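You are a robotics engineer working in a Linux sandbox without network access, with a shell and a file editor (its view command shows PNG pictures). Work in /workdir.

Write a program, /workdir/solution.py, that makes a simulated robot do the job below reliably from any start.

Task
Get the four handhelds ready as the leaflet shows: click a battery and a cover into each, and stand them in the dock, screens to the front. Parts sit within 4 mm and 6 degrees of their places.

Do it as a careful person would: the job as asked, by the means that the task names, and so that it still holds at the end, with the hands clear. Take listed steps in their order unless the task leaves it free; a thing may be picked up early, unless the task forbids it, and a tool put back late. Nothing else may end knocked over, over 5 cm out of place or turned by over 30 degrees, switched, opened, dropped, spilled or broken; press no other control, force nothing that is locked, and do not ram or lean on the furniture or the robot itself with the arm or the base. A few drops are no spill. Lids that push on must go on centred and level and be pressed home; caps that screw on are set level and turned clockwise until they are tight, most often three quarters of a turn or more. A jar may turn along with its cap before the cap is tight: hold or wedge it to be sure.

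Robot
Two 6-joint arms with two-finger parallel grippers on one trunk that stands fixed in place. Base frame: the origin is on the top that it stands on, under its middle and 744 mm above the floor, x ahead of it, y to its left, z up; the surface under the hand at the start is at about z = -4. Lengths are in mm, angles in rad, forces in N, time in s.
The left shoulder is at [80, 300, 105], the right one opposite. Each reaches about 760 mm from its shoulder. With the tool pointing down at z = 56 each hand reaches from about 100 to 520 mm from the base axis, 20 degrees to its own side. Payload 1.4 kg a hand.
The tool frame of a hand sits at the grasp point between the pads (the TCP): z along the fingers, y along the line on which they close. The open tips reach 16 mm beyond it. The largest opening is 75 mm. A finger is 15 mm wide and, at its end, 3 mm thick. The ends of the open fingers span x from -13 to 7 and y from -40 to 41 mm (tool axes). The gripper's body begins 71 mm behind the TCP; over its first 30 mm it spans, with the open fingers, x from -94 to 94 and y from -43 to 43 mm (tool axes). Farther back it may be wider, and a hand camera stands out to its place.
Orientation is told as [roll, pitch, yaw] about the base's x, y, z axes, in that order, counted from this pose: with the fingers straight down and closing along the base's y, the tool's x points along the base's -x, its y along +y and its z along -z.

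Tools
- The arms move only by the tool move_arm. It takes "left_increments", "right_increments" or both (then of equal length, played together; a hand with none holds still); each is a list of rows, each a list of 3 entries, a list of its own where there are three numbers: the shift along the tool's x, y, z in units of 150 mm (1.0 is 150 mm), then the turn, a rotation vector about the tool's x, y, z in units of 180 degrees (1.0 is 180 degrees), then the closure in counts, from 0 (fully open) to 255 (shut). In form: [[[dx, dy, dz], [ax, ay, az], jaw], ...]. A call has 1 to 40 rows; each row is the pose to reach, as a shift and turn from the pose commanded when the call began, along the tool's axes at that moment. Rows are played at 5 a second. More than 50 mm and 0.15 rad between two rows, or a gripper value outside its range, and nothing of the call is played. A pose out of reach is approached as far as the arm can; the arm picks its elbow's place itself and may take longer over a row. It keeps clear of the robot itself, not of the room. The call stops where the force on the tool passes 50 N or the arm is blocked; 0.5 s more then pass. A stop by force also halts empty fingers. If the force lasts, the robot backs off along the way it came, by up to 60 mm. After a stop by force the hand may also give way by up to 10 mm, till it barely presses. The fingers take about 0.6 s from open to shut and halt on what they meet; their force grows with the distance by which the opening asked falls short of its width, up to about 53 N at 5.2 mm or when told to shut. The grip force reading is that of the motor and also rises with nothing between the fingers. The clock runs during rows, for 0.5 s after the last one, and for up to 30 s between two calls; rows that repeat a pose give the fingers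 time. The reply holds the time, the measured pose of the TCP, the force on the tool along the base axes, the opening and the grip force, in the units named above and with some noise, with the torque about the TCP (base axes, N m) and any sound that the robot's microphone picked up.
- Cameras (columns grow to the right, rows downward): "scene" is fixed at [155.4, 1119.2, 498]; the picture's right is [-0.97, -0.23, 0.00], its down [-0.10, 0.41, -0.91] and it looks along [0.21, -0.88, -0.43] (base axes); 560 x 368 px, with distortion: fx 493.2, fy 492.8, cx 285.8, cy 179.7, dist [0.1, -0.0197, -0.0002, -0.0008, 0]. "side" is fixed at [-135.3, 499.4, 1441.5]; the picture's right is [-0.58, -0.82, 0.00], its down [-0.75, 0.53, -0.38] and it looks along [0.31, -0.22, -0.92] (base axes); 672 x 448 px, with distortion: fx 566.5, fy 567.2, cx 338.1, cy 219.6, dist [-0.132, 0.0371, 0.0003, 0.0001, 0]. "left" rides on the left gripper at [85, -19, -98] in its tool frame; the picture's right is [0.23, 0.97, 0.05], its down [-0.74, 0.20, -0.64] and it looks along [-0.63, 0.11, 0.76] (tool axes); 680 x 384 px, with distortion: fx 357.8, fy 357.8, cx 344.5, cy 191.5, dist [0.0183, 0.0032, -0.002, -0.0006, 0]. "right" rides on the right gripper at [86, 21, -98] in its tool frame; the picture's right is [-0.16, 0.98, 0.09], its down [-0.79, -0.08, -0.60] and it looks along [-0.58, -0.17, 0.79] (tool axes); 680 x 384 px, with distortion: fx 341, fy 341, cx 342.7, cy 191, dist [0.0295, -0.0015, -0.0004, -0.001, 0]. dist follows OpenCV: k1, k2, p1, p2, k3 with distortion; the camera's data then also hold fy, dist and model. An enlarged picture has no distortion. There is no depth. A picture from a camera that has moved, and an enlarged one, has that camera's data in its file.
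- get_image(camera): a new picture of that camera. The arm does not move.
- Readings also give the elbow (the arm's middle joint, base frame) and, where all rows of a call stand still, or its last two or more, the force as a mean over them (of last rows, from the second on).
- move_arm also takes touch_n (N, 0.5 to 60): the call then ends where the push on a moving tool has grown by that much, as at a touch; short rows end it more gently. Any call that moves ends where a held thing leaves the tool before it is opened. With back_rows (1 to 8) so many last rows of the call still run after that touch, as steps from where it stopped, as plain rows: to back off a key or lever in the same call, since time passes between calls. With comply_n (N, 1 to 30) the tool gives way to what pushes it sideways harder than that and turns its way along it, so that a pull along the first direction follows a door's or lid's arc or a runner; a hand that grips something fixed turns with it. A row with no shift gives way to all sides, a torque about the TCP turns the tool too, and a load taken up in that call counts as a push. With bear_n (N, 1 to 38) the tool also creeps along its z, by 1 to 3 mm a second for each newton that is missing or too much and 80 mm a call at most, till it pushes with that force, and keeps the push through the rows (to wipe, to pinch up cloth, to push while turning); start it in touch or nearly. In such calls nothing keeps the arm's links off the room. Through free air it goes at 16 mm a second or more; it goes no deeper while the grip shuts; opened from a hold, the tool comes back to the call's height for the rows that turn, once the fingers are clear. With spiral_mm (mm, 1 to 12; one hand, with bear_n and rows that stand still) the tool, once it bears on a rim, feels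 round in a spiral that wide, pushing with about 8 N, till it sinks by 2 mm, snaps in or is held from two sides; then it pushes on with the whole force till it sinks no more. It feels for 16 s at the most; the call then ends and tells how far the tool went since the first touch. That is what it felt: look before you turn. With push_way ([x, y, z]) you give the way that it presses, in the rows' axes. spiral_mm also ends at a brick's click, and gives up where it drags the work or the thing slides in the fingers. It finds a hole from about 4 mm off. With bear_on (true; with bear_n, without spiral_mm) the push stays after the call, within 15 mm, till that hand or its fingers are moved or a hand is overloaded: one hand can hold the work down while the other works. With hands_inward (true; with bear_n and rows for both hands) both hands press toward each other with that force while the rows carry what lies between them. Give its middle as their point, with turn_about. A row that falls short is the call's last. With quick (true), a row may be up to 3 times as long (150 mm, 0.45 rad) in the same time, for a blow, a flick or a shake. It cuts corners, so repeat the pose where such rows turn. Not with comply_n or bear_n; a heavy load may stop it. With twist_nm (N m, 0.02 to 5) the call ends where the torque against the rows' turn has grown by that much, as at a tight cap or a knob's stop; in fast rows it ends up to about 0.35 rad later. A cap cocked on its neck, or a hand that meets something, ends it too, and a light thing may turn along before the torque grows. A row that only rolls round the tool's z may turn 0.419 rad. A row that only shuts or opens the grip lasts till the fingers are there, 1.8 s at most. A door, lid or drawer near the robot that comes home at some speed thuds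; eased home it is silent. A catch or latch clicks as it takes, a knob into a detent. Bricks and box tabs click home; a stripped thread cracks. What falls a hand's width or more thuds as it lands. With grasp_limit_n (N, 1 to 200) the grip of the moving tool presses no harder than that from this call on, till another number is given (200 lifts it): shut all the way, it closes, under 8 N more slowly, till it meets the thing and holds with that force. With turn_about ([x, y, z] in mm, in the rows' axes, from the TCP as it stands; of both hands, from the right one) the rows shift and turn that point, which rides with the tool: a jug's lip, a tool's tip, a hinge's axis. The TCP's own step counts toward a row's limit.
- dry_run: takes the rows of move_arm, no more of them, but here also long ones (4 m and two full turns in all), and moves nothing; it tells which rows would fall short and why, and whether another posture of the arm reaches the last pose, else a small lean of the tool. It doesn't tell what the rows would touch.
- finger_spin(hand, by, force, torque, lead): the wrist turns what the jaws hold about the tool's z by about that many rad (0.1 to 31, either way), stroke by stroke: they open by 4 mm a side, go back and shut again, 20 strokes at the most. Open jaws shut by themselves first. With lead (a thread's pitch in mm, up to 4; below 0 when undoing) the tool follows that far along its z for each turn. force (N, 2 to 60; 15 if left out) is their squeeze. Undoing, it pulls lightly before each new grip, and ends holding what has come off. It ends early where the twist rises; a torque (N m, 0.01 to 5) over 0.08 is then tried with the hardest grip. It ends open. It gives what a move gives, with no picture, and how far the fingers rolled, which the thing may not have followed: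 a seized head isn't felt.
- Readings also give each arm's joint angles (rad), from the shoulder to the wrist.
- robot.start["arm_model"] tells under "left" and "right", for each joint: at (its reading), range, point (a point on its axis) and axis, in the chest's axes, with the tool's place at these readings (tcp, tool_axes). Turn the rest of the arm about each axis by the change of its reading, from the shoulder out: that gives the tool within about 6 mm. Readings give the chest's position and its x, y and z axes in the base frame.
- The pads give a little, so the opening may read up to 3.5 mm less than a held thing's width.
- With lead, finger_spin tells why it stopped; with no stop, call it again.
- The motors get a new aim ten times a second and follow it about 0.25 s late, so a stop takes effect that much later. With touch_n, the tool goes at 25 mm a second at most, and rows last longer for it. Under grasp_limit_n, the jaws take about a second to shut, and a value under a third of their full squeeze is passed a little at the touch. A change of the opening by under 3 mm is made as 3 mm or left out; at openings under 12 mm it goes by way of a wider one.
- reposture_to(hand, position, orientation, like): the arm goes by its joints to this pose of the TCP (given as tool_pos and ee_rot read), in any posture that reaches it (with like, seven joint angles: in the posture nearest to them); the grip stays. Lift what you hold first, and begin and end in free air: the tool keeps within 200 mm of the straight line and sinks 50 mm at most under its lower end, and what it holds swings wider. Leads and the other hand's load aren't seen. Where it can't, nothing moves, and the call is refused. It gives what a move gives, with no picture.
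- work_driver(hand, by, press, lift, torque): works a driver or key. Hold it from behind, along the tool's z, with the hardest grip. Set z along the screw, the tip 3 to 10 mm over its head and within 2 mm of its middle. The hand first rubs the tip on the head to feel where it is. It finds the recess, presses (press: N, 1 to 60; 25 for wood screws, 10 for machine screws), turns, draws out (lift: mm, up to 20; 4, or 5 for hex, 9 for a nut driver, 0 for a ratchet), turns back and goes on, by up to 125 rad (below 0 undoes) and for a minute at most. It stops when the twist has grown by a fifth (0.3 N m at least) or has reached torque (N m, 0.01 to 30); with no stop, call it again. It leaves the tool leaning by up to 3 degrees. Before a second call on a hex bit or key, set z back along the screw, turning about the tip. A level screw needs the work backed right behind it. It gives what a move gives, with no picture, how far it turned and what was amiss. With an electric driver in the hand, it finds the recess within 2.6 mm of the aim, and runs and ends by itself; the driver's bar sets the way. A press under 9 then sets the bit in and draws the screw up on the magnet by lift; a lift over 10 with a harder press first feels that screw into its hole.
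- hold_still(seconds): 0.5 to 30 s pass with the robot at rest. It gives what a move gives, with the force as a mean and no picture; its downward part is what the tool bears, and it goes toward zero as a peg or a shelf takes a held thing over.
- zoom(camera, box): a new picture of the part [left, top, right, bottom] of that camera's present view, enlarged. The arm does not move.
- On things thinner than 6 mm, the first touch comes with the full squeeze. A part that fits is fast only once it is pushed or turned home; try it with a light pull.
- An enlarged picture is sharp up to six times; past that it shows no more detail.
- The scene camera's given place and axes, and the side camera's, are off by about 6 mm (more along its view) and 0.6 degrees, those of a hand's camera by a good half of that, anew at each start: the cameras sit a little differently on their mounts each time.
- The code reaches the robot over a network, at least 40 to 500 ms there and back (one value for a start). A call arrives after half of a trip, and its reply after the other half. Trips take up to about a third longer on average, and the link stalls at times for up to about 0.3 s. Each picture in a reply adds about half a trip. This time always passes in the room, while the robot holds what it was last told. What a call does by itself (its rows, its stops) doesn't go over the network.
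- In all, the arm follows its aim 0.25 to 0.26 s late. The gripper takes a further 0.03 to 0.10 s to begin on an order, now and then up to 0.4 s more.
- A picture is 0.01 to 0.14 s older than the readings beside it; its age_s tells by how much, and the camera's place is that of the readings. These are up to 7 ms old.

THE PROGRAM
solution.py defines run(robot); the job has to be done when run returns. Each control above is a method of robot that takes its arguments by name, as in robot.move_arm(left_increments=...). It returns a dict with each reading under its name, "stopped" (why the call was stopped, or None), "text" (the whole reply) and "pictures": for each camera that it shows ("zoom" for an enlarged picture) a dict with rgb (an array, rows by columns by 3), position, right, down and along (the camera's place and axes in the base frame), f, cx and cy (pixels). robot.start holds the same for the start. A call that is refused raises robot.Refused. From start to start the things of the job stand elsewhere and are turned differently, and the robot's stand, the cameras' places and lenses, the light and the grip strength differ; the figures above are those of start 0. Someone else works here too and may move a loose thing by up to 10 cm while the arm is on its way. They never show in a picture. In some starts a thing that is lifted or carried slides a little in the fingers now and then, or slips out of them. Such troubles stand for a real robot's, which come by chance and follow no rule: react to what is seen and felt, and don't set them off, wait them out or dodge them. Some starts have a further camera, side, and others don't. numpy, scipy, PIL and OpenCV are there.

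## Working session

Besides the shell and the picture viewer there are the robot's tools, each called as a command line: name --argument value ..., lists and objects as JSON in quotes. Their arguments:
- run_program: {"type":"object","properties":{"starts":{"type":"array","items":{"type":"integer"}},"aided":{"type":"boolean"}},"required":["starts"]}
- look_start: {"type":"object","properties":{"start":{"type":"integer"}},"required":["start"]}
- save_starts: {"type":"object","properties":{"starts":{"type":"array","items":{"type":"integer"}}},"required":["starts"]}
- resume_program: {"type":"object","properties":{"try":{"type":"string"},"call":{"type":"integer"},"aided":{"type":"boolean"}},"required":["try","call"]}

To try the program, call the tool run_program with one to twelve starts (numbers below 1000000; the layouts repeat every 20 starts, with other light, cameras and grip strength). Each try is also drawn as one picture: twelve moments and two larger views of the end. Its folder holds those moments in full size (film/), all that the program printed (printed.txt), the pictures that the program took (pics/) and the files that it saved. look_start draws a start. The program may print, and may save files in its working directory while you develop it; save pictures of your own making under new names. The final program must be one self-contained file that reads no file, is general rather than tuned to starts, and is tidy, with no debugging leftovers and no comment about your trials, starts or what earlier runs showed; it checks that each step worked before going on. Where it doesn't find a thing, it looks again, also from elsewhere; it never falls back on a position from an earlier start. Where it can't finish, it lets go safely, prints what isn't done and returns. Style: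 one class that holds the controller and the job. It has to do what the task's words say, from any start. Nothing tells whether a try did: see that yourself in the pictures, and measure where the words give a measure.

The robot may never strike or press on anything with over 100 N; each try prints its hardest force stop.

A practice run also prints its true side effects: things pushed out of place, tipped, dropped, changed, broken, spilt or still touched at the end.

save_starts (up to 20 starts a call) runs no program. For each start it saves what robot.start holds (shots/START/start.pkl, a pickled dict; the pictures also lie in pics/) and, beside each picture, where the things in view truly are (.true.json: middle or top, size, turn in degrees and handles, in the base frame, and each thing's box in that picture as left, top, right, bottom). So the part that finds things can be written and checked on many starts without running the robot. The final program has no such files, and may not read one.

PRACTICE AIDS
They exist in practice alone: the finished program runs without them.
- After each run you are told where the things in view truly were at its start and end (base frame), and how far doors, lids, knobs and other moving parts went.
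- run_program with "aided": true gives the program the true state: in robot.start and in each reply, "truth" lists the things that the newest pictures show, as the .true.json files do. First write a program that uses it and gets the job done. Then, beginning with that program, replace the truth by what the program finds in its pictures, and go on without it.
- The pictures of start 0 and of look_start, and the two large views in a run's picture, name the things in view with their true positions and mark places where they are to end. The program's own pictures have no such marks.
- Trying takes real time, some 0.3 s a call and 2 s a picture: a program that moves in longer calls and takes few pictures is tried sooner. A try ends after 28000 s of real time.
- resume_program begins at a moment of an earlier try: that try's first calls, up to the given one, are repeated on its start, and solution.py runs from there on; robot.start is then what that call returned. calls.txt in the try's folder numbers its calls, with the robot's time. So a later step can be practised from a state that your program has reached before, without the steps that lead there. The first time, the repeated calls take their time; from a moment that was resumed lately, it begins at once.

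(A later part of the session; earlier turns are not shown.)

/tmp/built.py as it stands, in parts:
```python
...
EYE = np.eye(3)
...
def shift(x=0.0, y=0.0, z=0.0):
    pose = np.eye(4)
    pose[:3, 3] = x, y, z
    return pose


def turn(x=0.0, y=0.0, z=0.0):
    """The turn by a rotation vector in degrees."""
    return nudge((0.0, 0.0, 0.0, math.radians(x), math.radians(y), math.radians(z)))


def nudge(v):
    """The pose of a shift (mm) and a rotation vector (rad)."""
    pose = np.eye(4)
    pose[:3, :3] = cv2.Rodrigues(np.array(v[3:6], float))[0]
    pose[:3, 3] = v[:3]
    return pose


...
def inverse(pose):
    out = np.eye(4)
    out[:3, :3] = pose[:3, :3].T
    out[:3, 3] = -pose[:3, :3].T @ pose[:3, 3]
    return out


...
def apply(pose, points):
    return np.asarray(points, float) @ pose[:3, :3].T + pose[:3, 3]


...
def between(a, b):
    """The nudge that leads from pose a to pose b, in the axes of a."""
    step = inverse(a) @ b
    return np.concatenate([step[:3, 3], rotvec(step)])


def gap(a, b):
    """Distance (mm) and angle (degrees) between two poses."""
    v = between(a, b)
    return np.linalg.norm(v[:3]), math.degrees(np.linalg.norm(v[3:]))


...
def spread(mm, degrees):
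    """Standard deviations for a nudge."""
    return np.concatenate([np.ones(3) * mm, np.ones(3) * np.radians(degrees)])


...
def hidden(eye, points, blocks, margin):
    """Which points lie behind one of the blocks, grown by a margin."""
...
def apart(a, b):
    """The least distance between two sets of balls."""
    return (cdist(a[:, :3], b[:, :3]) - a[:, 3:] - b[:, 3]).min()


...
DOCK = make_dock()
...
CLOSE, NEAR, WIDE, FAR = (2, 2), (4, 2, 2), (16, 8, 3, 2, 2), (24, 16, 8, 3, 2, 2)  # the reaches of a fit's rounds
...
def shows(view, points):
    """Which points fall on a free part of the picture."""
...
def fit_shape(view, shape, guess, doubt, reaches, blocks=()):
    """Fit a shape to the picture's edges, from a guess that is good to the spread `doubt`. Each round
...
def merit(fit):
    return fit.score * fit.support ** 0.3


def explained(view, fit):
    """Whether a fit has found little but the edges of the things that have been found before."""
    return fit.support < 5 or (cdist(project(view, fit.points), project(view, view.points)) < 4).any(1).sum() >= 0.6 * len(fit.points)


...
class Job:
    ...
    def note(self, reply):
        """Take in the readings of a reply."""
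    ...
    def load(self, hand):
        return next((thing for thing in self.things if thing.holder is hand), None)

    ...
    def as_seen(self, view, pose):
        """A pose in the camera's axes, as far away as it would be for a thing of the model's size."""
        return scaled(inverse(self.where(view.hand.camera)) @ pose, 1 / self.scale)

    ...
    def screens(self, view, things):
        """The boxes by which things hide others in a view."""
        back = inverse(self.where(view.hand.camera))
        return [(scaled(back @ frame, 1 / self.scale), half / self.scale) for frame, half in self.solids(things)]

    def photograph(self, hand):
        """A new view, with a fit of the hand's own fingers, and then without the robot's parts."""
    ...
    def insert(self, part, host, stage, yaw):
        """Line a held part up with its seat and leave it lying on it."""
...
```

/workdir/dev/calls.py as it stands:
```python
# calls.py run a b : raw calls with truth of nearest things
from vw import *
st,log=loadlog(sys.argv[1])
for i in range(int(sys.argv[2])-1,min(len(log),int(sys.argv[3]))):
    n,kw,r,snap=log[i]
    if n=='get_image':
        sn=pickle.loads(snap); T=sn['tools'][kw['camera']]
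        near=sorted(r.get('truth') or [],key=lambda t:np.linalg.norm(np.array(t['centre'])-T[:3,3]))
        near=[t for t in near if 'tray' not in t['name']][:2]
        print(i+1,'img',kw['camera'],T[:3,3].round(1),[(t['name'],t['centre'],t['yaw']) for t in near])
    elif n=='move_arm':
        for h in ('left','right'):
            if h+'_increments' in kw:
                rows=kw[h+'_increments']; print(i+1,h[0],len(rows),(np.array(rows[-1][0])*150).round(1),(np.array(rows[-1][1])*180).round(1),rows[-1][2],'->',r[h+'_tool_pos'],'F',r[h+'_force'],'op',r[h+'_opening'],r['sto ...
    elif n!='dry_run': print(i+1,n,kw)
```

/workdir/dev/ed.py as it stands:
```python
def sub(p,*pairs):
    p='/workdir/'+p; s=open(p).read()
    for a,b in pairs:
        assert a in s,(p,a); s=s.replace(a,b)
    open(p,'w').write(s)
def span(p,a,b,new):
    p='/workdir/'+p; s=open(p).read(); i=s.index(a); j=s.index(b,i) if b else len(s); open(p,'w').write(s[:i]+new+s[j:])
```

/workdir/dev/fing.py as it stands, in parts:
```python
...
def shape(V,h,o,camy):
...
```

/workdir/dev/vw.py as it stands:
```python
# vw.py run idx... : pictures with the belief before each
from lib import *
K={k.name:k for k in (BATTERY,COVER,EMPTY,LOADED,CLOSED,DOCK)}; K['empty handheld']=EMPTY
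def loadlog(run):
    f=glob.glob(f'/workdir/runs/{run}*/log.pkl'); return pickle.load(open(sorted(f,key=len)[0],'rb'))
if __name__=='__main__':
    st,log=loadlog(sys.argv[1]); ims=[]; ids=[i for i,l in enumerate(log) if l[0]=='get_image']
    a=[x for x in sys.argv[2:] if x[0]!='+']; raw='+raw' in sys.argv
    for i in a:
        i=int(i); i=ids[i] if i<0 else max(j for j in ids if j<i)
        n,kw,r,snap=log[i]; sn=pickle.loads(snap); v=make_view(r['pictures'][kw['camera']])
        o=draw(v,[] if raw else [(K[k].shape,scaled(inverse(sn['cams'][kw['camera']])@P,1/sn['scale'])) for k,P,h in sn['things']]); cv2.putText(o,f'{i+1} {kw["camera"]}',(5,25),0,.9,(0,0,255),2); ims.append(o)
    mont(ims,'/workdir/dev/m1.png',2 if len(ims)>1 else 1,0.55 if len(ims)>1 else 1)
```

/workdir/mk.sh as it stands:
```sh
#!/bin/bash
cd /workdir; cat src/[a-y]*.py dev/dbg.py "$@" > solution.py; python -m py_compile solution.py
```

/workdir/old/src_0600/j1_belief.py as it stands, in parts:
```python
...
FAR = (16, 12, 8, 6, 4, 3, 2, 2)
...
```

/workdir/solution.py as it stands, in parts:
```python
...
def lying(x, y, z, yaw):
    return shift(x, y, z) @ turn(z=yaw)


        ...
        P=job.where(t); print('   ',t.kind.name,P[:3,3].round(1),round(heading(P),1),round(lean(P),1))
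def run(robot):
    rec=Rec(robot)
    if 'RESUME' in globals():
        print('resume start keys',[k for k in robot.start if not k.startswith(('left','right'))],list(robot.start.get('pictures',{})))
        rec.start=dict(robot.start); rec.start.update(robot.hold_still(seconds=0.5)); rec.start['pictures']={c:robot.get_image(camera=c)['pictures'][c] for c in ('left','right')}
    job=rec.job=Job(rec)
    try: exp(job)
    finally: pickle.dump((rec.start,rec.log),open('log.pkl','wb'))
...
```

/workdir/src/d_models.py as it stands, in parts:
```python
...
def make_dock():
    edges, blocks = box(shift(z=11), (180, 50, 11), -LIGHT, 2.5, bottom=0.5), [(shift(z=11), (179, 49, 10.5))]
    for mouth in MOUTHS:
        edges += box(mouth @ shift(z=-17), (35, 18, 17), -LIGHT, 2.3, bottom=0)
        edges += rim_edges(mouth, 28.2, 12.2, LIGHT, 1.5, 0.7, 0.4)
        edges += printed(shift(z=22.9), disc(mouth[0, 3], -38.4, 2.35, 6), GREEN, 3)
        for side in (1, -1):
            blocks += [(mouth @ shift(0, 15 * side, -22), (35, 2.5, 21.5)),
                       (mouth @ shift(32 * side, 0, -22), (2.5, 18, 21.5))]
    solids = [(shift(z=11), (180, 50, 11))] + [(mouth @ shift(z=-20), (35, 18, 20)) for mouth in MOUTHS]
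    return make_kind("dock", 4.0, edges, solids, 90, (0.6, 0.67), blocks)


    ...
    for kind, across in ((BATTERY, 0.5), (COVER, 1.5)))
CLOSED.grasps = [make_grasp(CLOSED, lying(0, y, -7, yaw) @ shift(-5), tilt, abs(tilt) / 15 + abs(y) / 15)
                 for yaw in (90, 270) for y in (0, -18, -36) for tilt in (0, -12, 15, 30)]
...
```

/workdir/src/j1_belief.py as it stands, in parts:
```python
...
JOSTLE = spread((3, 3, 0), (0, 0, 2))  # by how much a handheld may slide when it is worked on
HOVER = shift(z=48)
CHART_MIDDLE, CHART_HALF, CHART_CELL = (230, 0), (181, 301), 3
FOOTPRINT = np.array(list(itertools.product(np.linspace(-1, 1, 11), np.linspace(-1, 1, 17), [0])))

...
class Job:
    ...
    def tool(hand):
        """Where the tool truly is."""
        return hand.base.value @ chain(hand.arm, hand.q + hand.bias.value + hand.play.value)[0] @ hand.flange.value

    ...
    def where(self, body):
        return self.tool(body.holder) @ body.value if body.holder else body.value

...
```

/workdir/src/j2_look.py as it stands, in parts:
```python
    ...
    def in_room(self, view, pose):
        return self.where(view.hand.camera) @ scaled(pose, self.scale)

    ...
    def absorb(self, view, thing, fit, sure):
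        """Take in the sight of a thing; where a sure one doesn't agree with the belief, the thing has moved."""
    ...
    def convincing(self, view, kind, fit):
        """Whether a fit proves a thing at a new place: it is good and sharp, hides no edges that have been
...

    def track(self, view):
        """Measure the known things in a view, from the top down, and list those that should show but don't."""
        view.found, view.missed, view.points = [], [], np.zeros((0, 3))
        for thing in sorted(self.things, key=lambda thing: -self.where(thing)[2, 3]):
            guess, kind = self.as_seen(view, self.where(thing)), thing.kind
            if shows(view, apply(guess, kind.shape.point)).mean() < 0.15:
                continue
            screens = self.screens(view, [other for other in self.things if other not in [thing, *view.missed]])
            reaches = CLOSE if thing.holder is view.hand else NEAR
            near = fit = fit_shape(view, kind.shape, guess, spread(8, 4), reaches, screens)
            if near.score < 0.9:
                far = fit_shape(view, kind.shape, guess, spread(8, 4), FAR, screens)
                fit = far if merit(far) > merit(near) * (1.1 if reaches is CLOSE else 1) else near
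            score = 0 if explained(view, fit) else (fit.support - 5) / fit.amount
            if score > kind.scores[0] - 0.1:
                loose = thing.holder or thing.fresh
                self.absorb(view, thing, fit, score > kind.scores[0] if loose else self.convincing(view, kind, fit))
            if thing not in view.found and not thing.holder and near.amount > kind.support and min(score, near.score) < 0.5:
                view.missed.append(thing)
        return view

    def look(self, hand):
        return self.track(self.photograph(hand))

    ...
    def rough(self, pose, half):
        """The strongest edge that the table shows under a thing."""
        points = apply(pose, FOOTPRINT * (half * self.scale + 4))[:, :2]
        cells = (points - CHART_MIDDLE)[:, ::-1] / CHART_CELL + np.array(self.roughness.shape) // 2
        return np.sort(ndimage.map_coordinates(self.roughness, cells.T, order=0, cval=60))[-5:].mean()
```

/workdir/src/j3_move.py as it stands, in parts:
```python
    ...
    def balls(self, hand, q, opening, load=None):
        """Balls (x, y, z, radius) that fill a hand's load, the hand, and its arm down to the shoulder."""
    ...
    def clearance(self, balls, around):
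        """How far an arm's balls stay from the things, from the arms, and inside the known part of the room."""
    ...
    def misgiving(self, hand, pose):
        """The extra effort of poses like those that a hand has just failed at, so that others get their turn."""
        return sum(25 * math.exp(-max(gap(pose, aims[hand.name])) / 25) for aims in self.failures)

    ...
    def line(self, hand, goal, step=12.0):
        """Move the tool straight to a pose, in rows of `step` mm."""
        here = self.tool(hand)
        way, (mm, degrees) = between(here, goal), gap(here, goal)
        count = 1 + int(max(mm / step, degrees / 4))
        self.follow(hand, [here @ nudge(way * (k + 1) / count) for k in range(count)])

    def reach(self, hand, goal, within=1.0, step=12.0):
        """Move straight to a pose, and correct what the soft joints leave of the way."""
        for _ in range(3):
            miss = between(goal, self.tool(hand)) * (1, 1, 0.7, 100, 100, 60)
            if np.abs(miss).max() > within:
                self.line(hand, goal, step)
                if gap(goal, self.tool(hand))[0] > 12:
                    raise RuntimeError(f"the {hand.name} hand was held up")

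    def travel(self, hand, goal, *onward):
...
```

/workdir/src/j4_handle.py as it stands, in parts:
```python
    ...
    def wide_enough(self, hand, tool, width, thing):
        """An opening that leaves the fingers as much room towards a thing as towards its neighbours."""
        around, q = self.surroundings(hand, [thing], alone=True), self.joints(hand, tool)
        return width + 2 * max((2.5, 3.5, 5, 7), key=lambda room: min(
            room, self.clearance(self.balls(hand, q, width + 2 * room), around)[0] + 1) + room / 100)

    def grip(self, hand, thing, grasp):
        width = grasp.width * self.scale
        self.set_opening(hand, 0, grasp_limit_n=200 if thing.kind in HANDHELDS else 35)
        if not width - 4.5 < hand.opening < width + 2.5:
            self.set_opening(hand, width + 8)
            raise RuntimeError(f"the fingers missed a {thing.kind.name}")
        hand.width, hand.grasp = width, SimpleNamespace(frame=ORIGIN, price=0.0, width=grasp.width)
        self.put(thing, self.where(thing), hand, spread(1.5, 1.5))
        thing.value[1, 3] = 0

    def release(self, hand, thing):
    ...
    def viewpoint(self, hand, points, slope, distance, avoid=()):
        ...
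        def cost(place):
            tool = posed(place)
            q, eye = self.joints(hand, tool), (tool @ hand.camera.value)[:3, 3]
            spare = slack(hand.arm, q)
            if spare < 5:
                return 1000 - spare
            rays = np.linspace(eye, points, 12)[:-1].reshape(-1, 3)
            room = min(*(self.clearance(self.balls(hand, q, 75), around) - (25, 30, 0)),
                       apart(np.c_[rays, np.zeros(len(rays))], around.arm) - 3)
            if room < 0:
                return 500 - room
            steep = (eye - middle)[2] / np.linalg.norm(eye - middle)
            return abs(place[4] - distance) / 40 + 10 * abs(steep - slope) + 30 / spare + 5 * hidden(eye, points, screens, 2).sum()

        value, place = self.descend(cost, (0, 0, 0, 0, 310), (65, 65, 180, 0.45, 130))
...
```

View /workdir/dev/m1.png

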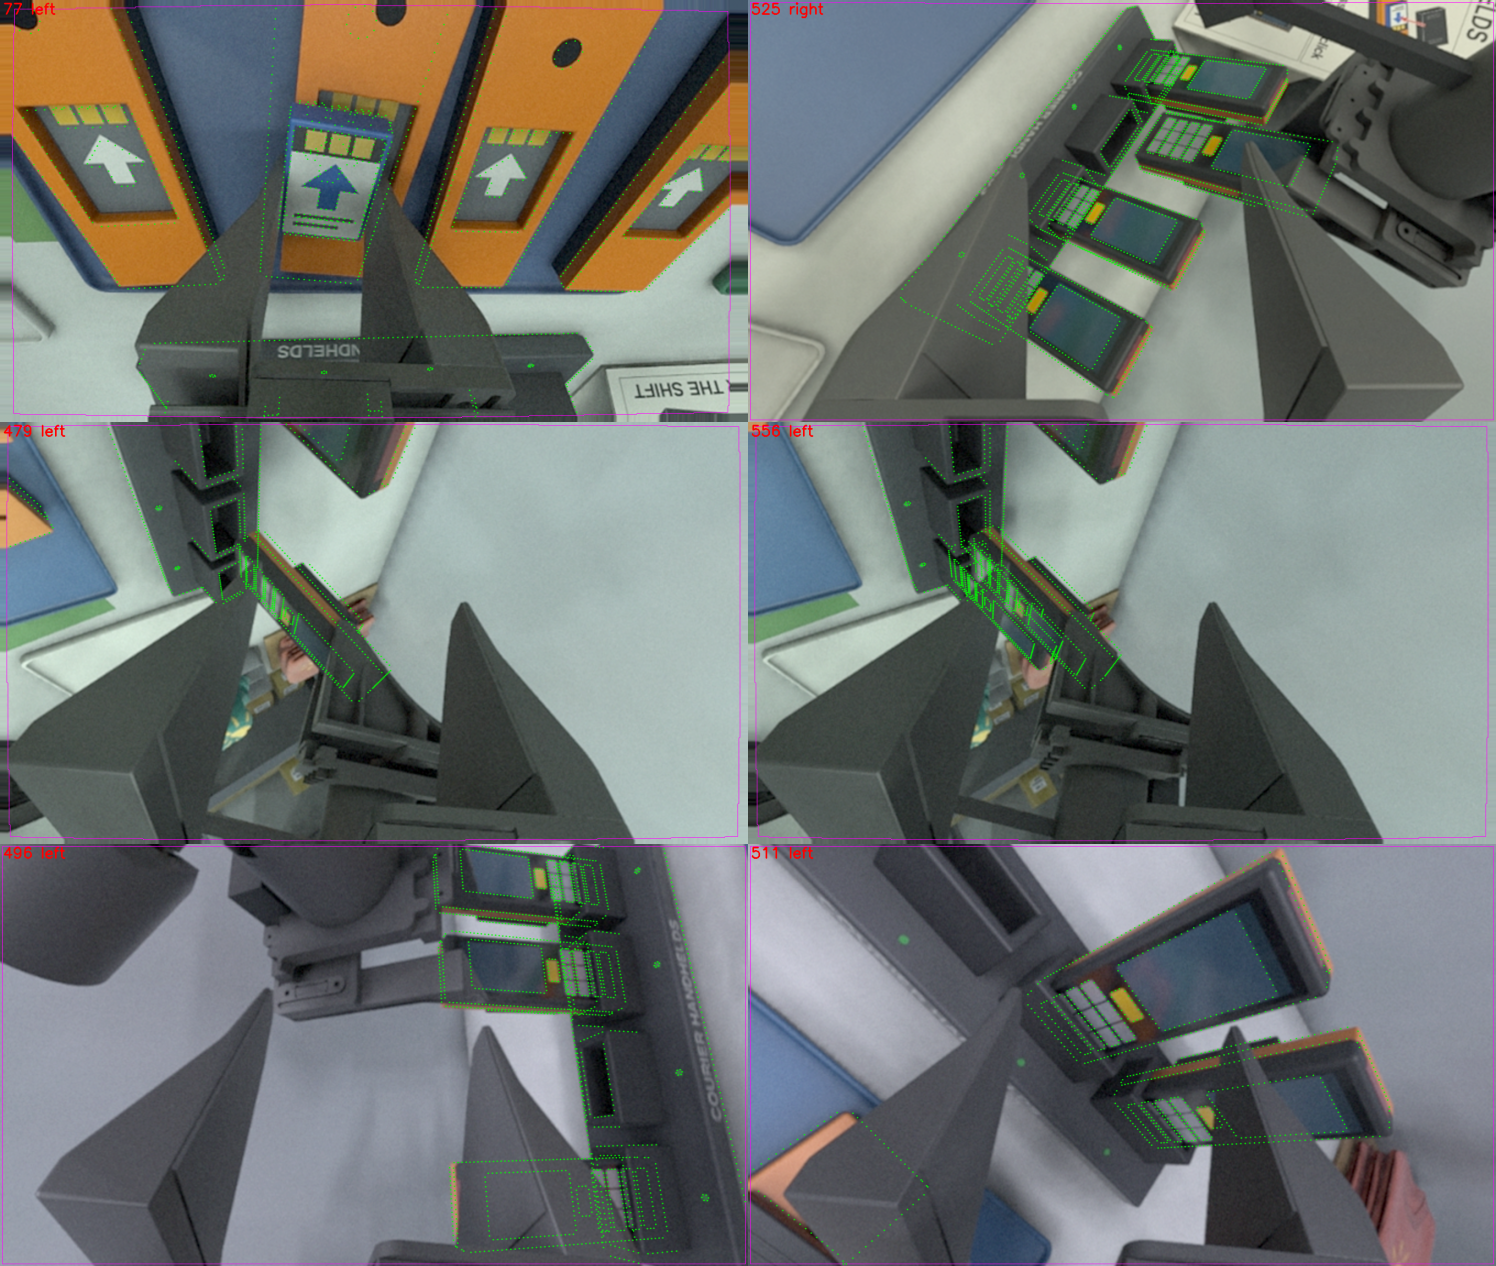

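```bash
cd /workdir/dev && export OMP_NUM_THREADS=1 OPENBLAS_NUM_THREADS=1 && cat > logs.py <<'E'
# iterate over logged pictures with the belief restored
from vw import *
class _R:
    def get_image(s,camera): return s.r
def frames(run,every=1,lo=55,hi=9999,want=None):
    st,log=loadlog(run); r=_R(); r.start=st; job=Job(r); ids=[i for i,l in enumerate(log) if l[0]=='get_image' and lo<=i+1<=hi]
    for i in ids[::every]:
        n,kw,r.r,snap=log[i]; sn=pickle.loads(snap)
        if want and not want(sn,kw['camera']): continue
        job.note(next(l[2] for l in log[i::-1] if l[0] not in ('get_image','dry_run')))
        for u,v in zip(job.unknowns[:12],sn['values']): u.value=v
        job.things=[SimpleNamespace(kind=K[k],value=P,holder=None,held=h) for k,P,h in sn['things']]
        yield i+1,job,job.photograph(job.hands[kw['camera']=='right'])
E
cat > /tmp/t.py <<'E'
import sys; sys.path.insert(0,'/workdir/dev')
from logs import *
rng=np.random.default_rng(0); out=[]
for run in sys.argv[2:]:
    for i,job,v in frames(run,2):
        for t in job.things:
            g=job.as_seen(v,t.value)
            if t.held or shows(v,apply(g,t.kind.shape.point)).mean()<.15 or (t.kind is not DOCK and rng.random()<.6): continue
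            sc=job.screens(v,[o for o in job.things if o is not t]); row=[]
            a=rng.uniform(0,6.3); d=rng.uniform(12,90)
            for P in (t.value,shift(d*np.cos(a),d*np.sin(a))@t.value@turn(z=rng.uniform(-15,15))):
                g=job.as_seen(v,P); f=fit_shape(v,t.kind.shape,g,spread(8,4),NEAR,sc); row+=[f.score,f.amount,*gap(g,f.pose)]
            out.append((run,i,t.kind.name,*row))
pickle.dump(out,open(sys.argv[1],'wb'))
E
(python /tmp/t.py /tmp/o1.pkl 020_start7 020_start8 020_start2 & python /tmp/t.py /tmp/o2.pkl 020_start3 020_start15 019_start9; wait)
cat > /tmp/u.py <<'E'
import pickle,numpy as np
np.set_printoptions(precision=2,suppress=True,linewidth=200)
O=pickle.load(open('/tmp/o1.pkl','rb'))+pickle.load(open('/tmp/o2.pkl','rb'))
for k in sorted({o[2] for o in O}):
    A=np.array([o[3:] for o in O if o[2]==k])
    for lo,hi in ((15,45),(45,90),(90,2000)):
        a=A[(A[:,1]>lo)&(A[:,1]<=hi),0]; b=A[(A[:,5]>lo)&(A[:,5]<=hi),4]
        if len(a)>3 and len(b)>3: print('%-25s'%k,lo,len(a),'true',np.percentile(a,[0,1,5,25,50]),'null',np.percentile(b,[50,75,95,99,100]))
E
python /tmp/u.py
cat > /tmp/f.py <<'E'
import sys; sys.path.insert(0,'/workdir/dev')
from vw import *
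for f in sorted(glob.glob('/workdir/runs/0*/log.pkl')):
    run=f.split('/')[-2]
    if run[:3] not in ('006','016','020','019','003','005'): continue
    try: st,log=loadlog(run)
    except Exception as e: continue
    F=np.array([l[2][h+'_force'] for l in log if l[0]=='move_arm' for h in ('left','right') if h+'_increments' in l[1] and l[2][h+'_tool_pos'][2]>60 and l[2][h+'_opening']>30 and l[2][h+'_tool_pos'][0]<420])
    if len(F): print(run,len(F),np.percentile(np.linalg.norm(F,axis=1),[50,95,100]),'z',np.percentile(F[:,2],[0,50,100]))
E
python /tmp/f.py
```

```text
battery                   15 4 true [0.81 0.81 0.83 0.93 0.99] null [0.07 0.08 0.16 0.17 0.17]
battery                   45 5 true [0.92 0.93 0.93 0.96 0.98] null [0.07 0.09 0.13 0.14 0.14]
battery                   90 53 true [0.44 0.46 0.5  0.97 0.99] null [0.1  0.15 0.22 0.31 0.35]
cover                     15 33 true [0.45 0.54 0.82 0.98 1.  ] null [0.16 0.32 0.65 0.88 0.97]
cover                     45 41 true [0.71 0.78 0.91 0.97 0.99] null [0.05 0.11 0.33 0.5  0.56]
dock                      15 7 true [0.58 0.59 0.63 0.77 0.79] null [0.12 0.2  0.46 0.56 0.56]
dock                      45 69 true [0.59 0.62 0.74 0.82 0.89] null [0.16 0.25 0.32 0.41 0.44]
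dock                      90 165 true [0.52 0.57 0.64 0.72 0.79] null [0.12 0.18 0.3  0.46 0.57]
handheld with battery     15 14 true [0.95 0.95 0.97 1.   1.  ] null [0.09 0.23 0.46 0.53 0.55]
handheld with battery     45 41 true [0.16 0.42 0.9  0.99 1.  ] null [0.09 0.19 0.29 0.39 0.42]
handheld with battery     90 67 true [0.42 0.62 0.75 0.91 0.99] null [0.09 0.14 0.26 0.38 0.48]
handheld with cover       15 24 true [0.67 0.69 0.78 0.95 0.98] null [0.08 0.25 0.5  0.57 0.6 ]
handheld with cover       45 39 true [0.78 0.79 0.81 0.9  0.95] null [0.08 0.2  0.39 0.49 0.56]
handheld with cover       90 93 true [0.55 0.61 0.74 0.87 0.92] null [0.08 0.13 0.29 0.38 0.48]
handheld without battery  15 10 true [0.77 0.77 0.79 0.98 1.  ] null [0.05 0.09 0.29 0.46 0.5 ]
handheld without battery  45 25 true [0.89 0.89 0.91 0.99 1.  ] null [0.06 0.13 0.45 0.58 0.59]
handheld without battery  90 54 true [0.9  0.91 0.94 0.98 1.  ] null [0.07 0.12 0.23 0.3  0.34]
016_start1 1 [2.5 2.5 2.5] z [0.9 0.9 0.9]
016_start13 1 [2.63 2.63 2.63] z [1.3 1.3 1.3]
016_start15 1 [1.56 1.56 1.56] z [0.8 0.8 0.8]
016_start6 1 [2.95 2.95 2.95] z [1.4 1.4 1.4]
019_start15 45 [2.43 5.4  7.09] z [-3.2 -0.5  3. ]
019_start3 40 [2.57 5.21 5.55] z [-2.6  -0.85  3.3 ]
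019_start6 58 [2.45 4.8  5.57] z [-2.7  -0.95  2.3 ]
019_start9 142 [2.57 5.23 7.9 ] z [-4.5 -0.8  2.4]
020_start15 132 [2.62 5.31 6.89] z [-4.7 -0.9  3.2]
020_start2 130 [2.36 5.44 8.61] z [-3.5  -0.75  3.  ]
020_start3 131 [2.48 4.98 7.68] z [-5.  -0.7  3.4]
020_start6 181 [2.43 5.65 7.24] z [-5.4 -0.7  6. ]
020_start7 134 [2.64 6.06 6.92] z [-4.5 -0.5  2.7]
020_start8 157 [2.37 5.34 7.79] z [-4.7 -0.9  2.8]
```

```bash
cd /workdir/dev && export OMP_NUM_THREADS=1 OPENBLAS_NUM_THREADS=1 && python - <<'E'
import pickle,numpy as np
O=pickle.load(open('/tmp/o1.pkl','rb'))+pickle.load(open('/tmp/o2.pkl','rb'))
for o in O:
    if o[2]!='dock' and o[4]>20 and o[3]<0.72: print(o[:3],np.round(o[3:7],2))
E
grep -h "missed\|not seen\|discover" ../runs/020_start{15,3,2,7,8}/trace.txt; grep -h "slid" ../runs/020_start{15,2,7}/trace.txt; python calls.py 020_start8 457 472 | cut -c1-150
```

```text
('020_start7', 214, 'battery') [  0.5  190.9    5.38   2.55]
('020_start7', 253, 'cover') [ 0.45 41.26  1.7   1.1 ]
('020_start7', 334, 'cover') [ 0.51 94.92  5.4   2.11]
('020_start7', 355, 'handheld with cover') [  0.71 124.28   1.33   0.18]
('020_start8', 160, 'battery') [  0.48 168.98   6.2    1.3 ]
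('020_start8', 246, 'handheld with battery') [ 0.16 64.06  3.31  3.22]
('020_start8', 257, 'handheld with battery') [  0.42 220.62   1.47   1.04]
('020_start8', 361, 'handheld with cover') [  0.62 118.18   2.52   1.15]
('020_start8', 601, 'handheld with cover') [  0.55 151.42   2.36   1.41]
('020_start2', 236, 'cover') [ 0.58 90.83  6.79  1.36]
('020_start3', 353, 'handheld with cover') [  0.64 116.47   3.48   2.08]
('020_start3', 353, 'cover') [ 0.71 88.93  2.71  0.27]
('020_start15', 546, 'handheld with cover') [ 0.67 22.71  1.62  0.8 ]
('019_start9', 119, 'battery') [  0.44 174.54   8.2    0.68]
('019_start9', 154, 'battery') [  0.5  191.05   7.87   1.64]
   #496 missed dock[452, 48, -5]
   #511 discover dock[452, 48, -4] lean 0 score 0.74
   #253 missed cove[239, -389, 3]
   #253 discover cove[298, -378, 3] lean 0 score 1.00
   #545 discover dock[456, -31, -4] lean 0 score 0.71
   #98 discover batt[372, 329, 9] lean 0 score 0.99
   #225 missed cove[338, -177, 8]
   #225 discover cove[352, -204, 7] lean 0 score 1.00
   #495 discover dock[452, 58, 0] lean 0 score 0.83
   #572 discover dock[451, 59, 0] lean 0 score 0.78
   #219 slid [ 0.   1.1 -3.5  0.4  0.1 -0.3]
   #255 slid [-0.1  0.9  1.5  1.6 -0.6  1. ]
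   #325 slid [-0.1  3.8 -1.   0.2 -0.2 -0.3]
   #353 slid [-0.2  0.5  1.   1.7 -0.1  1.1]
   #396 slid [-0.9 -1.4 -1.8 -0.2  0.9  0.2]
   #138 slid [ 1.5  0.  -0.4  0.2  0.1 -0.5]
   #462 slid [ 0.4  1.   1.2  0.1 -0.5 -0.2]
458 r 22 [ 100.1 -114.2 -198.1] [88.9 67.1 65.8] 255 -> [462.9, -69.4, 191.0] F [-4.2, -5.4, -5.5] op 50.2  
459 img right [441.9 -61.6 194.3] [('handheld', [456.0, -67.0, 152.0], 76.0), ('battery', [467.0, -70.0, 150.0], 76.0)]
461 l 21 [-117.9 -334.2  -87.2] [  7.3 -63.3 128. ] 0 -> [446.7, 77.5, 208.8] F [-2.6, 1.5, -0.7] op 74.6  
462 img left [429.5  89.1 206.6] [('handheld', [508.0, 163.0, 87.0], 76.0), ('battery', [519.0, 161.0, 85.0], 76.0)]
463 r 5 [18.9  1.3 16.5] [ 1.3  0.1 -0.4] 255 -> [459.9, -68.9, 164.1] F [2.1, 2.6, -0.5] op 50.2  
464 r 1 [-1.8  1.  -0.3] [-0.3 -0.4  0.2] 255 -> [462.4, -67.3, 166.2] F [1.7, 1.0, -0.7] op 50.2  
465 r 1 [ 1.2 -1.1 -0.3] [ 0.   0.1 -0.1] 255 -> [460.9, -67.9, 163.8] F [3.3, 3.3, 0.0] op 50.2  
466 img left [429.6  90.7 207. ] [('handheld', [508.0, 163.0, 87.0], 76.0), ('battery', [519.0, 161.0, 85.0], 76.0)]
467 r 4 [16.4  1.1 11.1] [-0.2 -0.3  0.2] 255 -> [457.8, -67.1, 144.1] F [4.1, 3.0, -0.8] op 50.2  
468 img left [429.5  91.1 207.4] [('handheld', [508.0, 163.0, 87.0], 76.0), ('battery', [519.0, 161.0, 85.0], 76.0)]
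469 r 5 [16.9  1.4 13.9] [-0.2  2.   0.1] 255 -> [457.8, -67.1, 144.0] F [3.2, 3.6, -1.1] op 50.2  
470 img left [429.4  91.3 207.7] [('handheld', [508.0, 163.0, 87.0], 76.0), ('battery', [519.0, 161.0, 85.0], 76.0)]
471 r 6 [-34.6  -0.9 -24.2] [-0.2  0.1  0.2] 255 -> [464.6, -68.3, 188.8] F [-3.2, -3.2, -5.8] op 50.2  
```

```bash
cd /workdir/dev && export OMP_NUM_THREADS=1 OPENBLAS_NUM_THREADS=1 && cat > /tmp/f.py <<'E'
import sys; sys.path.insert(0,'/workdir/dev')
from vw import *
for run in '020_start15 020_start2 020_start3 020_start7 020_start8 019_start9 020_start6'.split():
    st,log=loadlog(run); R={}
    for l in log:
        if l[3]:
            sn=pickle.loads(l[3])
            for k,P,h in sn['things']:
                if h:
                    V=inverse(sn['tools'][h])@P; a=V[:3,np.abs(V[1,:3]).argmax()]; a=a*np.sign(a[1]); R.setdefault((h,k[:4]),[]).append([(V[:3,3]-(0,0,10))@a,a[0]*57.3,a[2]*57.3])
    print(run,*['%s %s %s±%s'%(k[0][0],k[1],np.median(v,0).round(1),np.std(v,0).round(1)) for k,v in sorted(R.items())],sep='\n   ')
E
python /tmp/f.py
```

```text
020_start15
   l batt [ 0.  -0.1  0.1]±[0.1 0.2 0.7]
   l hand [ 0.1 -0.1  0.3]±[0.1 0.2 0.3]
   r cove [-0.1 -0.2 -0. ]±[0.1 0.5 0.6]
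   r hand [-0.  -0.2  0.5]±[0.3 0.2 0.4]
020_start2
   l batt [ 0.  -0.3  0.2]±[0.  0.2 0.3]
   l cove [ 0.1 -0.2 -0.1]±[0.  0.1 0.1]
   l hand [ 0.2  0.3 -0.1]±[0.1 0.2 0.3]
   r cove [-0.  -0.  -0.1]±[0.  0.2 0.1]
   r hand [-0.1  0.1 -0.3]±[0.2 0.3 0.4]
020_start3
   l batt [-0.   0.1  0.3]±[0.  0.2 0.1]
   l cove [ 0.1 -0.2  2.7]±[0.  0.2 0.3]
   l hand [0.1 0.  0.2]±[0.2 0.2 0.3]
   r cove [-0.   0.1  0. ]±[0.  0.1 0.1]
   r hand [-0.   0.1 -0.3]±[0.2 0.2 0.3]
020_start7
   l batt [-0.   0.  -0.1]±[0.  0.1 0.2]
   l hand [ 0.  -0.2  0.2]±[0.2 0.2 0.2]
   r cove [ 0.  -0.1 -0.1]±[0.  0.1 0.3]
   r hand [-0.   0.3 -0.5]±[0.1 0.2 0.3]
020_start8
   l batt [0.  0.1 0.2]±[0.  0.2 0.2]
   l cove [ 0.1 -0.5  1. ]±[0.1 0.9 0.5]
   l hand [ 0.1 -0.3  0.4]±[0.1 0.2 1. ]
   r cove [ 0.  -0.1  0.1]±[0.  0.1 0.1]
   r hand [-0.1  0.2 -0. ]±[0.4 0.8 1.1]
019_start9
   l batt [ 0.  -0.2  0.1]±[0.1 0.2 0.6]
   l cove [-0.   0.   0.1]±[0.  0.  0.1]
   l hand [ 0.1 -0.2  0.2]±[0.3 1.7 0.5]
   r cove [-0.1  0.1  0. ]±[0.7 0.4 0.5]
   r hand [-0.1 -0.  -0.2]±[0.2 0.3 0.3]
020_start6
   l batt [ 0.1 -0.  -0.1]±[0.  0.4 0.2]
   l hand [ 0.2 -0.2  0.3]±[0.2 0.3 0.3]
   r cove [-0.   0.  -0.2]±[2.5 1.7 3.7]
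   r hand [ 0.  -0.1  0.2]±[0.4 0.2 0.3]
```

```bash
cd /workdir/dev && export OMP_NUM_THREADS=1 OPENBLAS_NUM_THREADS=1 && python - <<'E'
from ed import *
span('src/j2_look.py',"    def track(self, view):","    def look(self, hand):",'''    def refit(self, view, thing):
        """Fit a known thing near its place, and farther off where that isn't good. A thing in the camera's
        own hand can only have slid along the pads, and is taken to have done so only on good evidence."""
        shape, guess = thing.kind.shape, self.as_seen(view, self.where(thing))
        screens = self.screens(view, [other for other in self.things if other not in [thing, *view.missed]])
        doubt, reaches, margin = spread(8, 4), NEAR, 1.0
        if thing.holder is view.hand:
            across = np.abs(thing.value[1, :3])
            doubt, reaches, margin = spread(4 - 3.5 * across, 1 + 3 * across), CLOSE, 1.1
        fit = fit_shape(view, shape, guess, doubt, reaches, screens)
        if fit.score < 0.9:
            far = fit_shape(view, shape, guess, doubt, FAR, screens)
            if (far.score > thing.kind.scores[0] - 0.1 and merit(far) > margin * merit(fit)
                    and np.linalg.norm(between(guess, far.pose) / doubt) < 5):
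                return far
        return fit

    def track(self, view):
        """Measure the known things in a view, from the top down, and list those that should show but don't."""
        view.found, view.missed, view.points = [], [], np.zeros((0, 3))
        for thing in sorted(self.things, key=lambda thing: -self.where(thing)[2, 3]):
            kind = thing.kind
            if shows(view, apply(self.as_seen(view, self.where(thing)), kind.shape.point)).mean() < 0.15:
                continue
            fit = self.refit(view, thing)
            score = 0 if explained(view, fit) else (fit.support - 5) / fit.amount
            if score > kind.scores[0] - 0.1:
                loose = thing.holder or thing.fresh
                self.absorb(view, thing, fit, score > kind.scores[0] if loose else self.convincing(view, kind, fit))
            elif score < kind.scores[0] - 0.2 and fit.amount > kind.support and not thing.holder:
                view.missed.append(thing)
        return view

''')
sub('src/d_models.py',("90, (0.6, 0.67), blocks","90, (0.52, 0.67), blocks"))
sub('src/j2_look.py',("(half * self.scale + 4))[:, :2]","(half * self.scale + 10))[:, :2]"))
sub('src/j3_move.py',("""        \"\"\"Move straight to a pose, and correct what the soft joints leave of the way.\"\"\"
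        for _ in range(3):
            miss = between(goal, self.tool(hand)) * (1, 1, 0.7, 100, 100, 60)
            if np.abs(miss).max() > within:
                self.line(hand, goal, step)
                if gap(goal, self.tool(hand))[0] > 12:
                    raise RuntimeError(f"the {hand.name} hand was held up")
""","""        \"\"\"Move straight to a pose, and correct what the soft joints leave of the way, unless the hand touches.\"\"\"
        for _ in range(3):
            if np.abs(between(goal, self.tool(hand)) * (1, 1, 0.7, 100, 100, 60)).max() < within:
                break
            self.line(hand, goal, step)
            if gap(goal, self.tool(hand))[0] > 12 or np.linalg.norm(hand.force) > 1.5 * TOUCH:
                raise RuntimeError(f"the {hand.name} hand was held up")
            if np.linalg.norm(hand.force) > TOUCH:
                break
"""))
sub('src/j1_belief.py',("HOVER = shift(z=48)\n","HOVER = shift(z=48)\nTOUCH = 11  # N: more than the joints' friction shows in free air\n"))
sub('src/j4_handle.py',
("""        return width + 2 * max((2.5, 3.5, 5, 7), key=lambda room: min(
""","""        rooms = (2.5,) if self.misgiving(hand, tool) > 5 else (2.5, 3.5, 5)
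        return width + 2 * max(rooms, key=lambda room: min(
"""),
("""        thing.value[1, 3] = 0
""","""        across = thing.value[:3, :3] @ np.rint(thing.value[1, :3])  # the pads square the thing up
        thing.value = nudge((0, 0, 0, *np.cross(across, EYE[1]))) @ thing.value
        thing.value[1, 3] = 0
"""),
("""            room = min(*(self.clearance(self.balls(hand, q, 75), around) - (25, 30, 0)),
                       apart(np.c_[rays, np.zeros(len(rays))], around.arm) - 3)
""","""            things, arms, fence = self.clearance(self.balls(hand, q, 75), around)
            room = min(things - 25, arms - 30, fence, apart(np.c_[rays, np.zeros(len(rays))], around.arm) - 3)
"""),
("""            return abs(place[4] - distance) / 40 + 10 * abs(steep - slope) + 30 / spare + 5 * hidden(eye, points, screens, 2).sum()
""","""            return (abs(place[4] - distance) / 40 + 10 * abs(steep - slope) + 30 / spare + max(0, 60 - arms) / 6
                    + 5 * hidden(eye, points, screens, 2).sum() + self.misgiving(hand, tool))
"""))
E
cat > /tmp/t.py <<'E'
# replay held-thing fits, carrying the belief along
import sys; sys.path.insert(0,'/workdir/dev')
from logs import *
for run in sys.argv[1:]:
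    last={}; n=0
    def want(sn,cam):
        held={h for k,P,h in sn['things']}
        for h in list(last):
            if h not in held: del last[h]
        return cam in held
    for i,job,v in frames(run,want=want):
        t=[t for t in job.things if t.held==v.hand.name][0]; V=inverse(job.tool(v.hand))@t.value; t.holder=v.hand; n+=1
        if v.hand.name not in last:
            V=nudge((0,0,0,*np.cross(V[:3,:3]@np.rint(V[1,:3]),EYE[1])))@V; V[1,3]=0; last[v.hand.name]=V
        t.value=last[v.hand.name]; f=job.refit(v,t); W=inverse(job.tool(v.hand))@job.in_room(v,f.pose); d=between(t.value,W)*[1,1,1,57,57,57]; s=(f.support-5)/max(f.amount,1)
        if s<.7 or np.abs(d).max()>1.5: print(run,i,t.kind.name[:8],'%.2f'%s,round(f.amount),d.round(1))
        if s>.7: last[v.hand.name]=W
    print(run,n)
E
(python /tmp/t.py 020_start6 020_start8 020_start2 > /tmp/a.txt & python /tmp/t.py 020_start3 020_start15 019_start9 020_start7 > /tmp/b.txt; wait); cat /tmp/a.txt /tmp/b.txt
```

```text
Traceback (most recent call last):
  File "/tmp/t.py", line 15, in <module>
    t.value=last[v.hand.name]; f=job.refit(v,t); W=inverse(job.tool(v.hand))@job.in_room(v,f.pose); d=between(t.value,W)*[1,1,1,57,57,57]; s=(f.support-5)/max(f.amount,1)
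                                 ~~~~~~~~~^^^^^
  File "/tmp/built.py", line 875, in refit
    screens = self.screens(view, [other for other in self.things if other not in [thing, *view.missed]])
                                                                                          ^^^^^^^^^^^
AttributeError: 'types.SimpleNamespace' object has no attribute 'missed'
Traceback (most recent call last):
  File "/tmp/t.py", line 15, in <module>
    t.value=last[v.hand.name]; f=job.refit(v,t); W=inverse(job.tool(v.hand))@job.in_room(v,f.pose); d=between(t.value,W)*[1,1,1,57,57,57]; s=(f.support-5)/max(f.amount,1)
                                 ~~~~~~~~~^^^^^
  File "/tmp/built.py", line 875, in refit
    screens = self.screens(view, [other for other in self.things if other not in [thing, *view.missed]])
                                                                                          ^^^^^^^^^^^
AttributeError: 'types.SimpleNamespace' object has no attribute 'missed'
```

```bash
cd /workdir/dev && export OMP_NUM_THREADS=1 OPENBLAS_NUM_THREADS=1 && python - <<'E'
from ed import *
sub('dev/logs.py',("[SimpleNamespace(kind=K[k],value=P,holder=None,held=h) for k,P,h in sn['things']]","[SimpleNamespace(slot=j,kind=K[k],value=P,holder=None,held=h) for j,(k,P,h) in enumerate(sn['things'])]"),
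("yield i+1,job,job.photograph(job.hands[kw['camera']=='right'])","v=job.photograph(job.hands[kw['camera']=='right']); v.missed=[]; v.truth=r.r.get('truth'); yield i+1,job,v"))
E
(python /tmp/t.py 020_start6 020_start8 020_start2 > /tmp/a.txt & python /tmp/t.py 020_start3 020_start15 019_start9 020_start7 > /tmp/b.txt; wait); cat /tmp/a.txt /tmp/b.txt; cp /tmp/t.py held.py
```

```text
020_start6 69 battery 0.93 148 [-0.1  0.3 -1.9  1.5  0.1 -0.3]
020_start6 266 cover 0.65 78 [-1.2 -0.  -0.8  0.1 -0.9 -0.2]
020_start6 270 cover 0.50 79 [-1.2 -0.  -1.   0.2 -0.4 -0.2]
020_start6 278 cover 0.72 69 [-0.3  0.2  2.1  1.2  3.2 -0.5]
020_start6 282 cover 0.62 78 [ 0.3 -0.4 -0.   0.8  1.5 -0.1]
020_start6 287 cover 0.68 78 [ 0.3 -0.3 -0.   0.7  1.6  0.1]
020_start6 430 handheld 0.67 124 [ 0.  -0.1 -0.1 -0.2  0.2  0.2]
020_start6 443 handheld 0.70 105 [ 0.  -0.9  0.2 -1.6  0.1 -0.3]
020_start6 491 handheld 0.59 113 [ 0.3  0.4  0.1 -0.4 -0.1  0.1]
020_start6 543 handheld 0.71 102 [-0.4 -0.9  1.9 -0.4 -0.6 -0.2]
020_start6 575 handheld 0.73 139 [ 0.1 -0.1 -1.8  0.   0.3  0.2]
020_start6 594 handheld 0.85 110 [-0.1 -6.3  2.4 -2.5 -0.3 -0.1]
020_start6 43
020_start8 139 battery 0.92 150 [ 0.  -0.6 -2.5 -3.8  0.2 -0.2]
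020_start8 257 cover 0.84 68 [-0.2 -3.6 -1.1 -0.4 -0.7 -1.2]
020_start8 440 handheld 0.92 140 [-0.1 -1.1 -2.5 -0.4  3.8  0.4]
020_start8 484 handheld 0.79 82 [ 0.1 -1.5  2.3 -3.   0.1  0.1]
020_start8 44
020_start2 41
020_start3 342 cover 0.86 68 [ 0.2 -0.5 -2.7 -0.2 -2.2 -0. ]
020_start3 462 handheld 0.77 129 [-0.2 -1.  -3.6 -1.7 -0.4  0. ]
020_start3 541 handheld 0.67 114 [ 0.2  0.9 -1.  -0.1 -0.6  0. ]
020_start3 546 handheld 0.84 112 [ 0.1 -1.7 -1.1 -0.3 -0.4  0. ]
020_start3 41
020_start15 219 battery 0.95 140 [-0.   1.  -3.8  0.4  1.3  0. ]
020_start15 255 cover 0.83 66 [-0.1  1.   1.7  1.6 -0.4  1. ]
020_start15 259 cover 0.68 66 [-0.1 -0.8 -1.1 -0.6  0.  -0.2]
020_start15 325 cover 0.91 68 [-0.   3.9 -1.   0.2 -1.2 -0.6]
020_start15 353 cover 0.81 65 [-0.2  0.5  0.9  1.7 -0.1  0.7]
020_start15 396 handheld 0.82 149 [ 0.1 -1.5 -2.1 -0.2  0.3  0.1]
020_start15 39
019_start9 445 handheld 0.09 135 [-0.2 -0.2 -1.4  0.1  0.1  0.7]
019_start9 456 handheld 0.08 134 [-0.   0.9 -0.5  0.1  0.2  0. ]
019_start9 517 handheld 0.80 104 [-0.4 -0.8  1.5 -0.4  0.3 -0.1]
019_start9 49
020_start7 329 cover 0.68 66 [-0.1  0.1 -0.1  0.2  0.1  0.1]
020_start7 420 handheld 0.69 99 [ 0.  -0.1  0.8 -0.2  0.1  0.2]
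020_start7 469 handheld 0.61 107 [-0.1  0.2  0.5 -0.5  0.3  0. ]
020_start7 43
```

```bash
cd /workdir/dev && export OMP_NUM_THREADS=1 OPENBLAS_NUM_THREADS=1 && python - <<'E'
from ed import *
span('src/j2_look.py',"        doubt, reaches, margin = spread(8, 4), NEAR, 1.0","    def track(self, view):",'''        free, best = spread(8, 4), None
        trials = (free, NEAR, 1), (free, FAR, 1)
        if thing.holder is view.hand:
            across = np.abs(thing.value[1, :3])
            pads = spread(4 - 3.5 * across, 1 + 3 * across)
            trials = (pads, CLOSE, 1), (pads, FAR, 1.1), (free, FAR, 1.9)
        for doubt, reaches, margin in trials:
            fit = fit_shape(view, shape, guess, doubt, reaches, screens)
            if best is None or fit.score > thing.kind.scores[0] - 0.1 and merit(fit) > margin * merit(best):
                best = fit
            if best.score > 0.9:
                break
        return best

''')
sub('src/j2_look.py',("own hand can only have slid along the pads, and is taken to have done so only on good evidence.","own hand mostly slides along the pads, and is taken to have moved only on good evidence."))
E
python held.py 019_start9 020_start6 | grep -v "handheld 0.[67]"; python calls.py 019_start9 434 446 | cut -c1-170; python vw.py 019_start9 438 445
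```

```text
019_start9 517 handheld 0.80 104 [-0.4 -0.8  1.5 -0.4  0.3 -0.1]
019_start9 49
020_start6 69 battery 0.93 148 [-0.1  0.3 -1.9  1.5  0.1 -0.3]
020_start6 266 cover 0.65 78 [-1.2 -0.  -0.8  0.1 -0.9 -0.2]
020_start6 270 cover 0.50 79 [-1.2 -0.  -1.   0.2 -0.4 -0.2]
020_start6 278 cover 0.72 69 [-0.3  0.2  2.1  1.2  3.2 -0.5]
020_start6 282 cover 0.62 78 [ 0.3 -0.4 -0.   0.8  1.5 -0.1]
020_start6 287 cover 0.68 78 [ 0.3 -0.3 -0.   0.7  1.6  0.1]
020_start6 491 handheld 0.59 113 [ 0.3  0.4  0.1 -0.4 -0.1  0.1]
020_start6 594 handheld 0.85 110 [-0.1 -6.3  2.4 -2.5 -0.3 -0.1]
020_start6 43
434 l 8 [205.   46.9   0.9] [ 0.8 33.5  3.7] 24 -> [272.3, 207.5, 69.5] F [2.7, -0.6, 1.1] op 68.1  
435 img left [278.9 204.8  71. ] [('battery cover', [273.0, 207.0, 28.0], -92.0), ('battery', [273.0, 207.0, 23.0], 88.0)]
436 l 3 [-3.   2.2 25.5] [0.1 0.2 0.4] 24 -> [275.5, 211.1, 45.5] F [-0.1, -1.0, 1.9] op 68.1  
437 l 1 [ 1.3 -1.1  1.5] [-0.2 -0.1  0.4] 24 -> [273.7, 210.4, 43.8] F [-1.5, 0.5, -0.2] op 68.1  
438 img left [280.2 208.2  45.6] [('battery cover', [273.0, 207.0, 28.0], -92.0), ('battery', [273.0, 207.0, 23.0], 88.0)]
439 l 2 [-1.6 -1.  23.1] [-0.  -0.3  0.1] 24 -> [273.5, 209.9, 22.9] F [3.3, -0.2, 8.4] op 68.1  
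440 l 1 [-0.6 -0.1  2. ] [ 0.2  0.  -0.1] 24 -> [273.2, 210.6, 22.4] F [0.1, -0.7, 14.5] op 68.1  
441 l 2 [0. 0. 0.] [0. 0. 0.] 255 -> [272.8, 214.0, 22.2] F [2.9, 0.4, 14.4] op 55.1  
442 l 5 [  1.8   1.7 -47.9] [0. 0. 0.] 255 -> [275.2, 211.9, 63.2] F [0.1, -1.4, -3.4] op 55.1  
444 l 17 [ -89.8 -124.5 -189.6] [ 82.3 -24.2 -26.9] 255 -> [371.7, 84.4, 244.6] F [1.4, -0.5, -1.2] op 55.1  
445 img left [366.5  86.2 251.7] [('battery', [358.0, 83.0, 252.0], 162.0), ('battery cover', [355.0, 88.0, 252.0], -18.0)]
```

View /workdir/dev/m1.png

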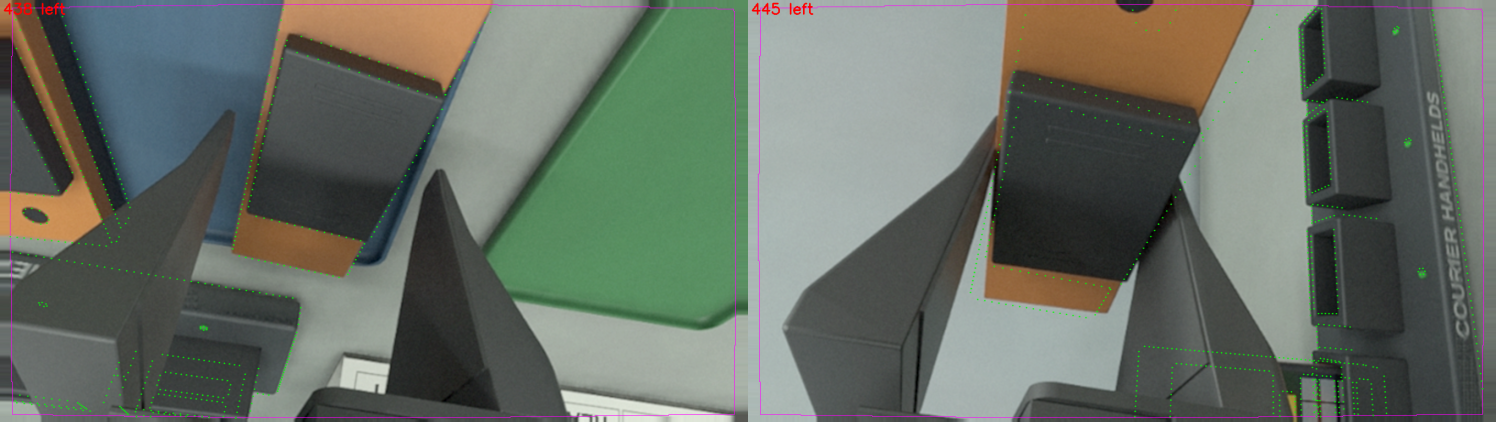

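```bash
cd /workdir/dev && export OMP_NUM_THREADS=1 OPENBLAS_NUM_THREADS=1 && python - <<'E'
from ed import *
sub('src/d_models.py',("lying(0, y, -7, yaw)","lying(0, y, -4.5, yaw)"))
open('/workdir/src/z_run.py','w').write("\n\ndef run(robot):\n    Job(robot).run()\n")
open('/workdir/final.sh','w').write("#!/bin/bash\ncd /workdir; cat src/*.py > solution.py; python -m py_compile solution.py; wc -l solution.py\n")
E
chmod +x ../final.sh; python sim.py 8 23; ../final.sh
```

```text
8 ok docked 4 calls 234 t 524 cpu 21 relays 0 0 0 blind 0 overs 4 setbacks 0 leaf 999 
23 ok docked 4 calls 244 t 542 cpu 21 relays 0 1 0 blind 0 overs 4 setbacks 0 leaf 40 1
1605 solution.py
```

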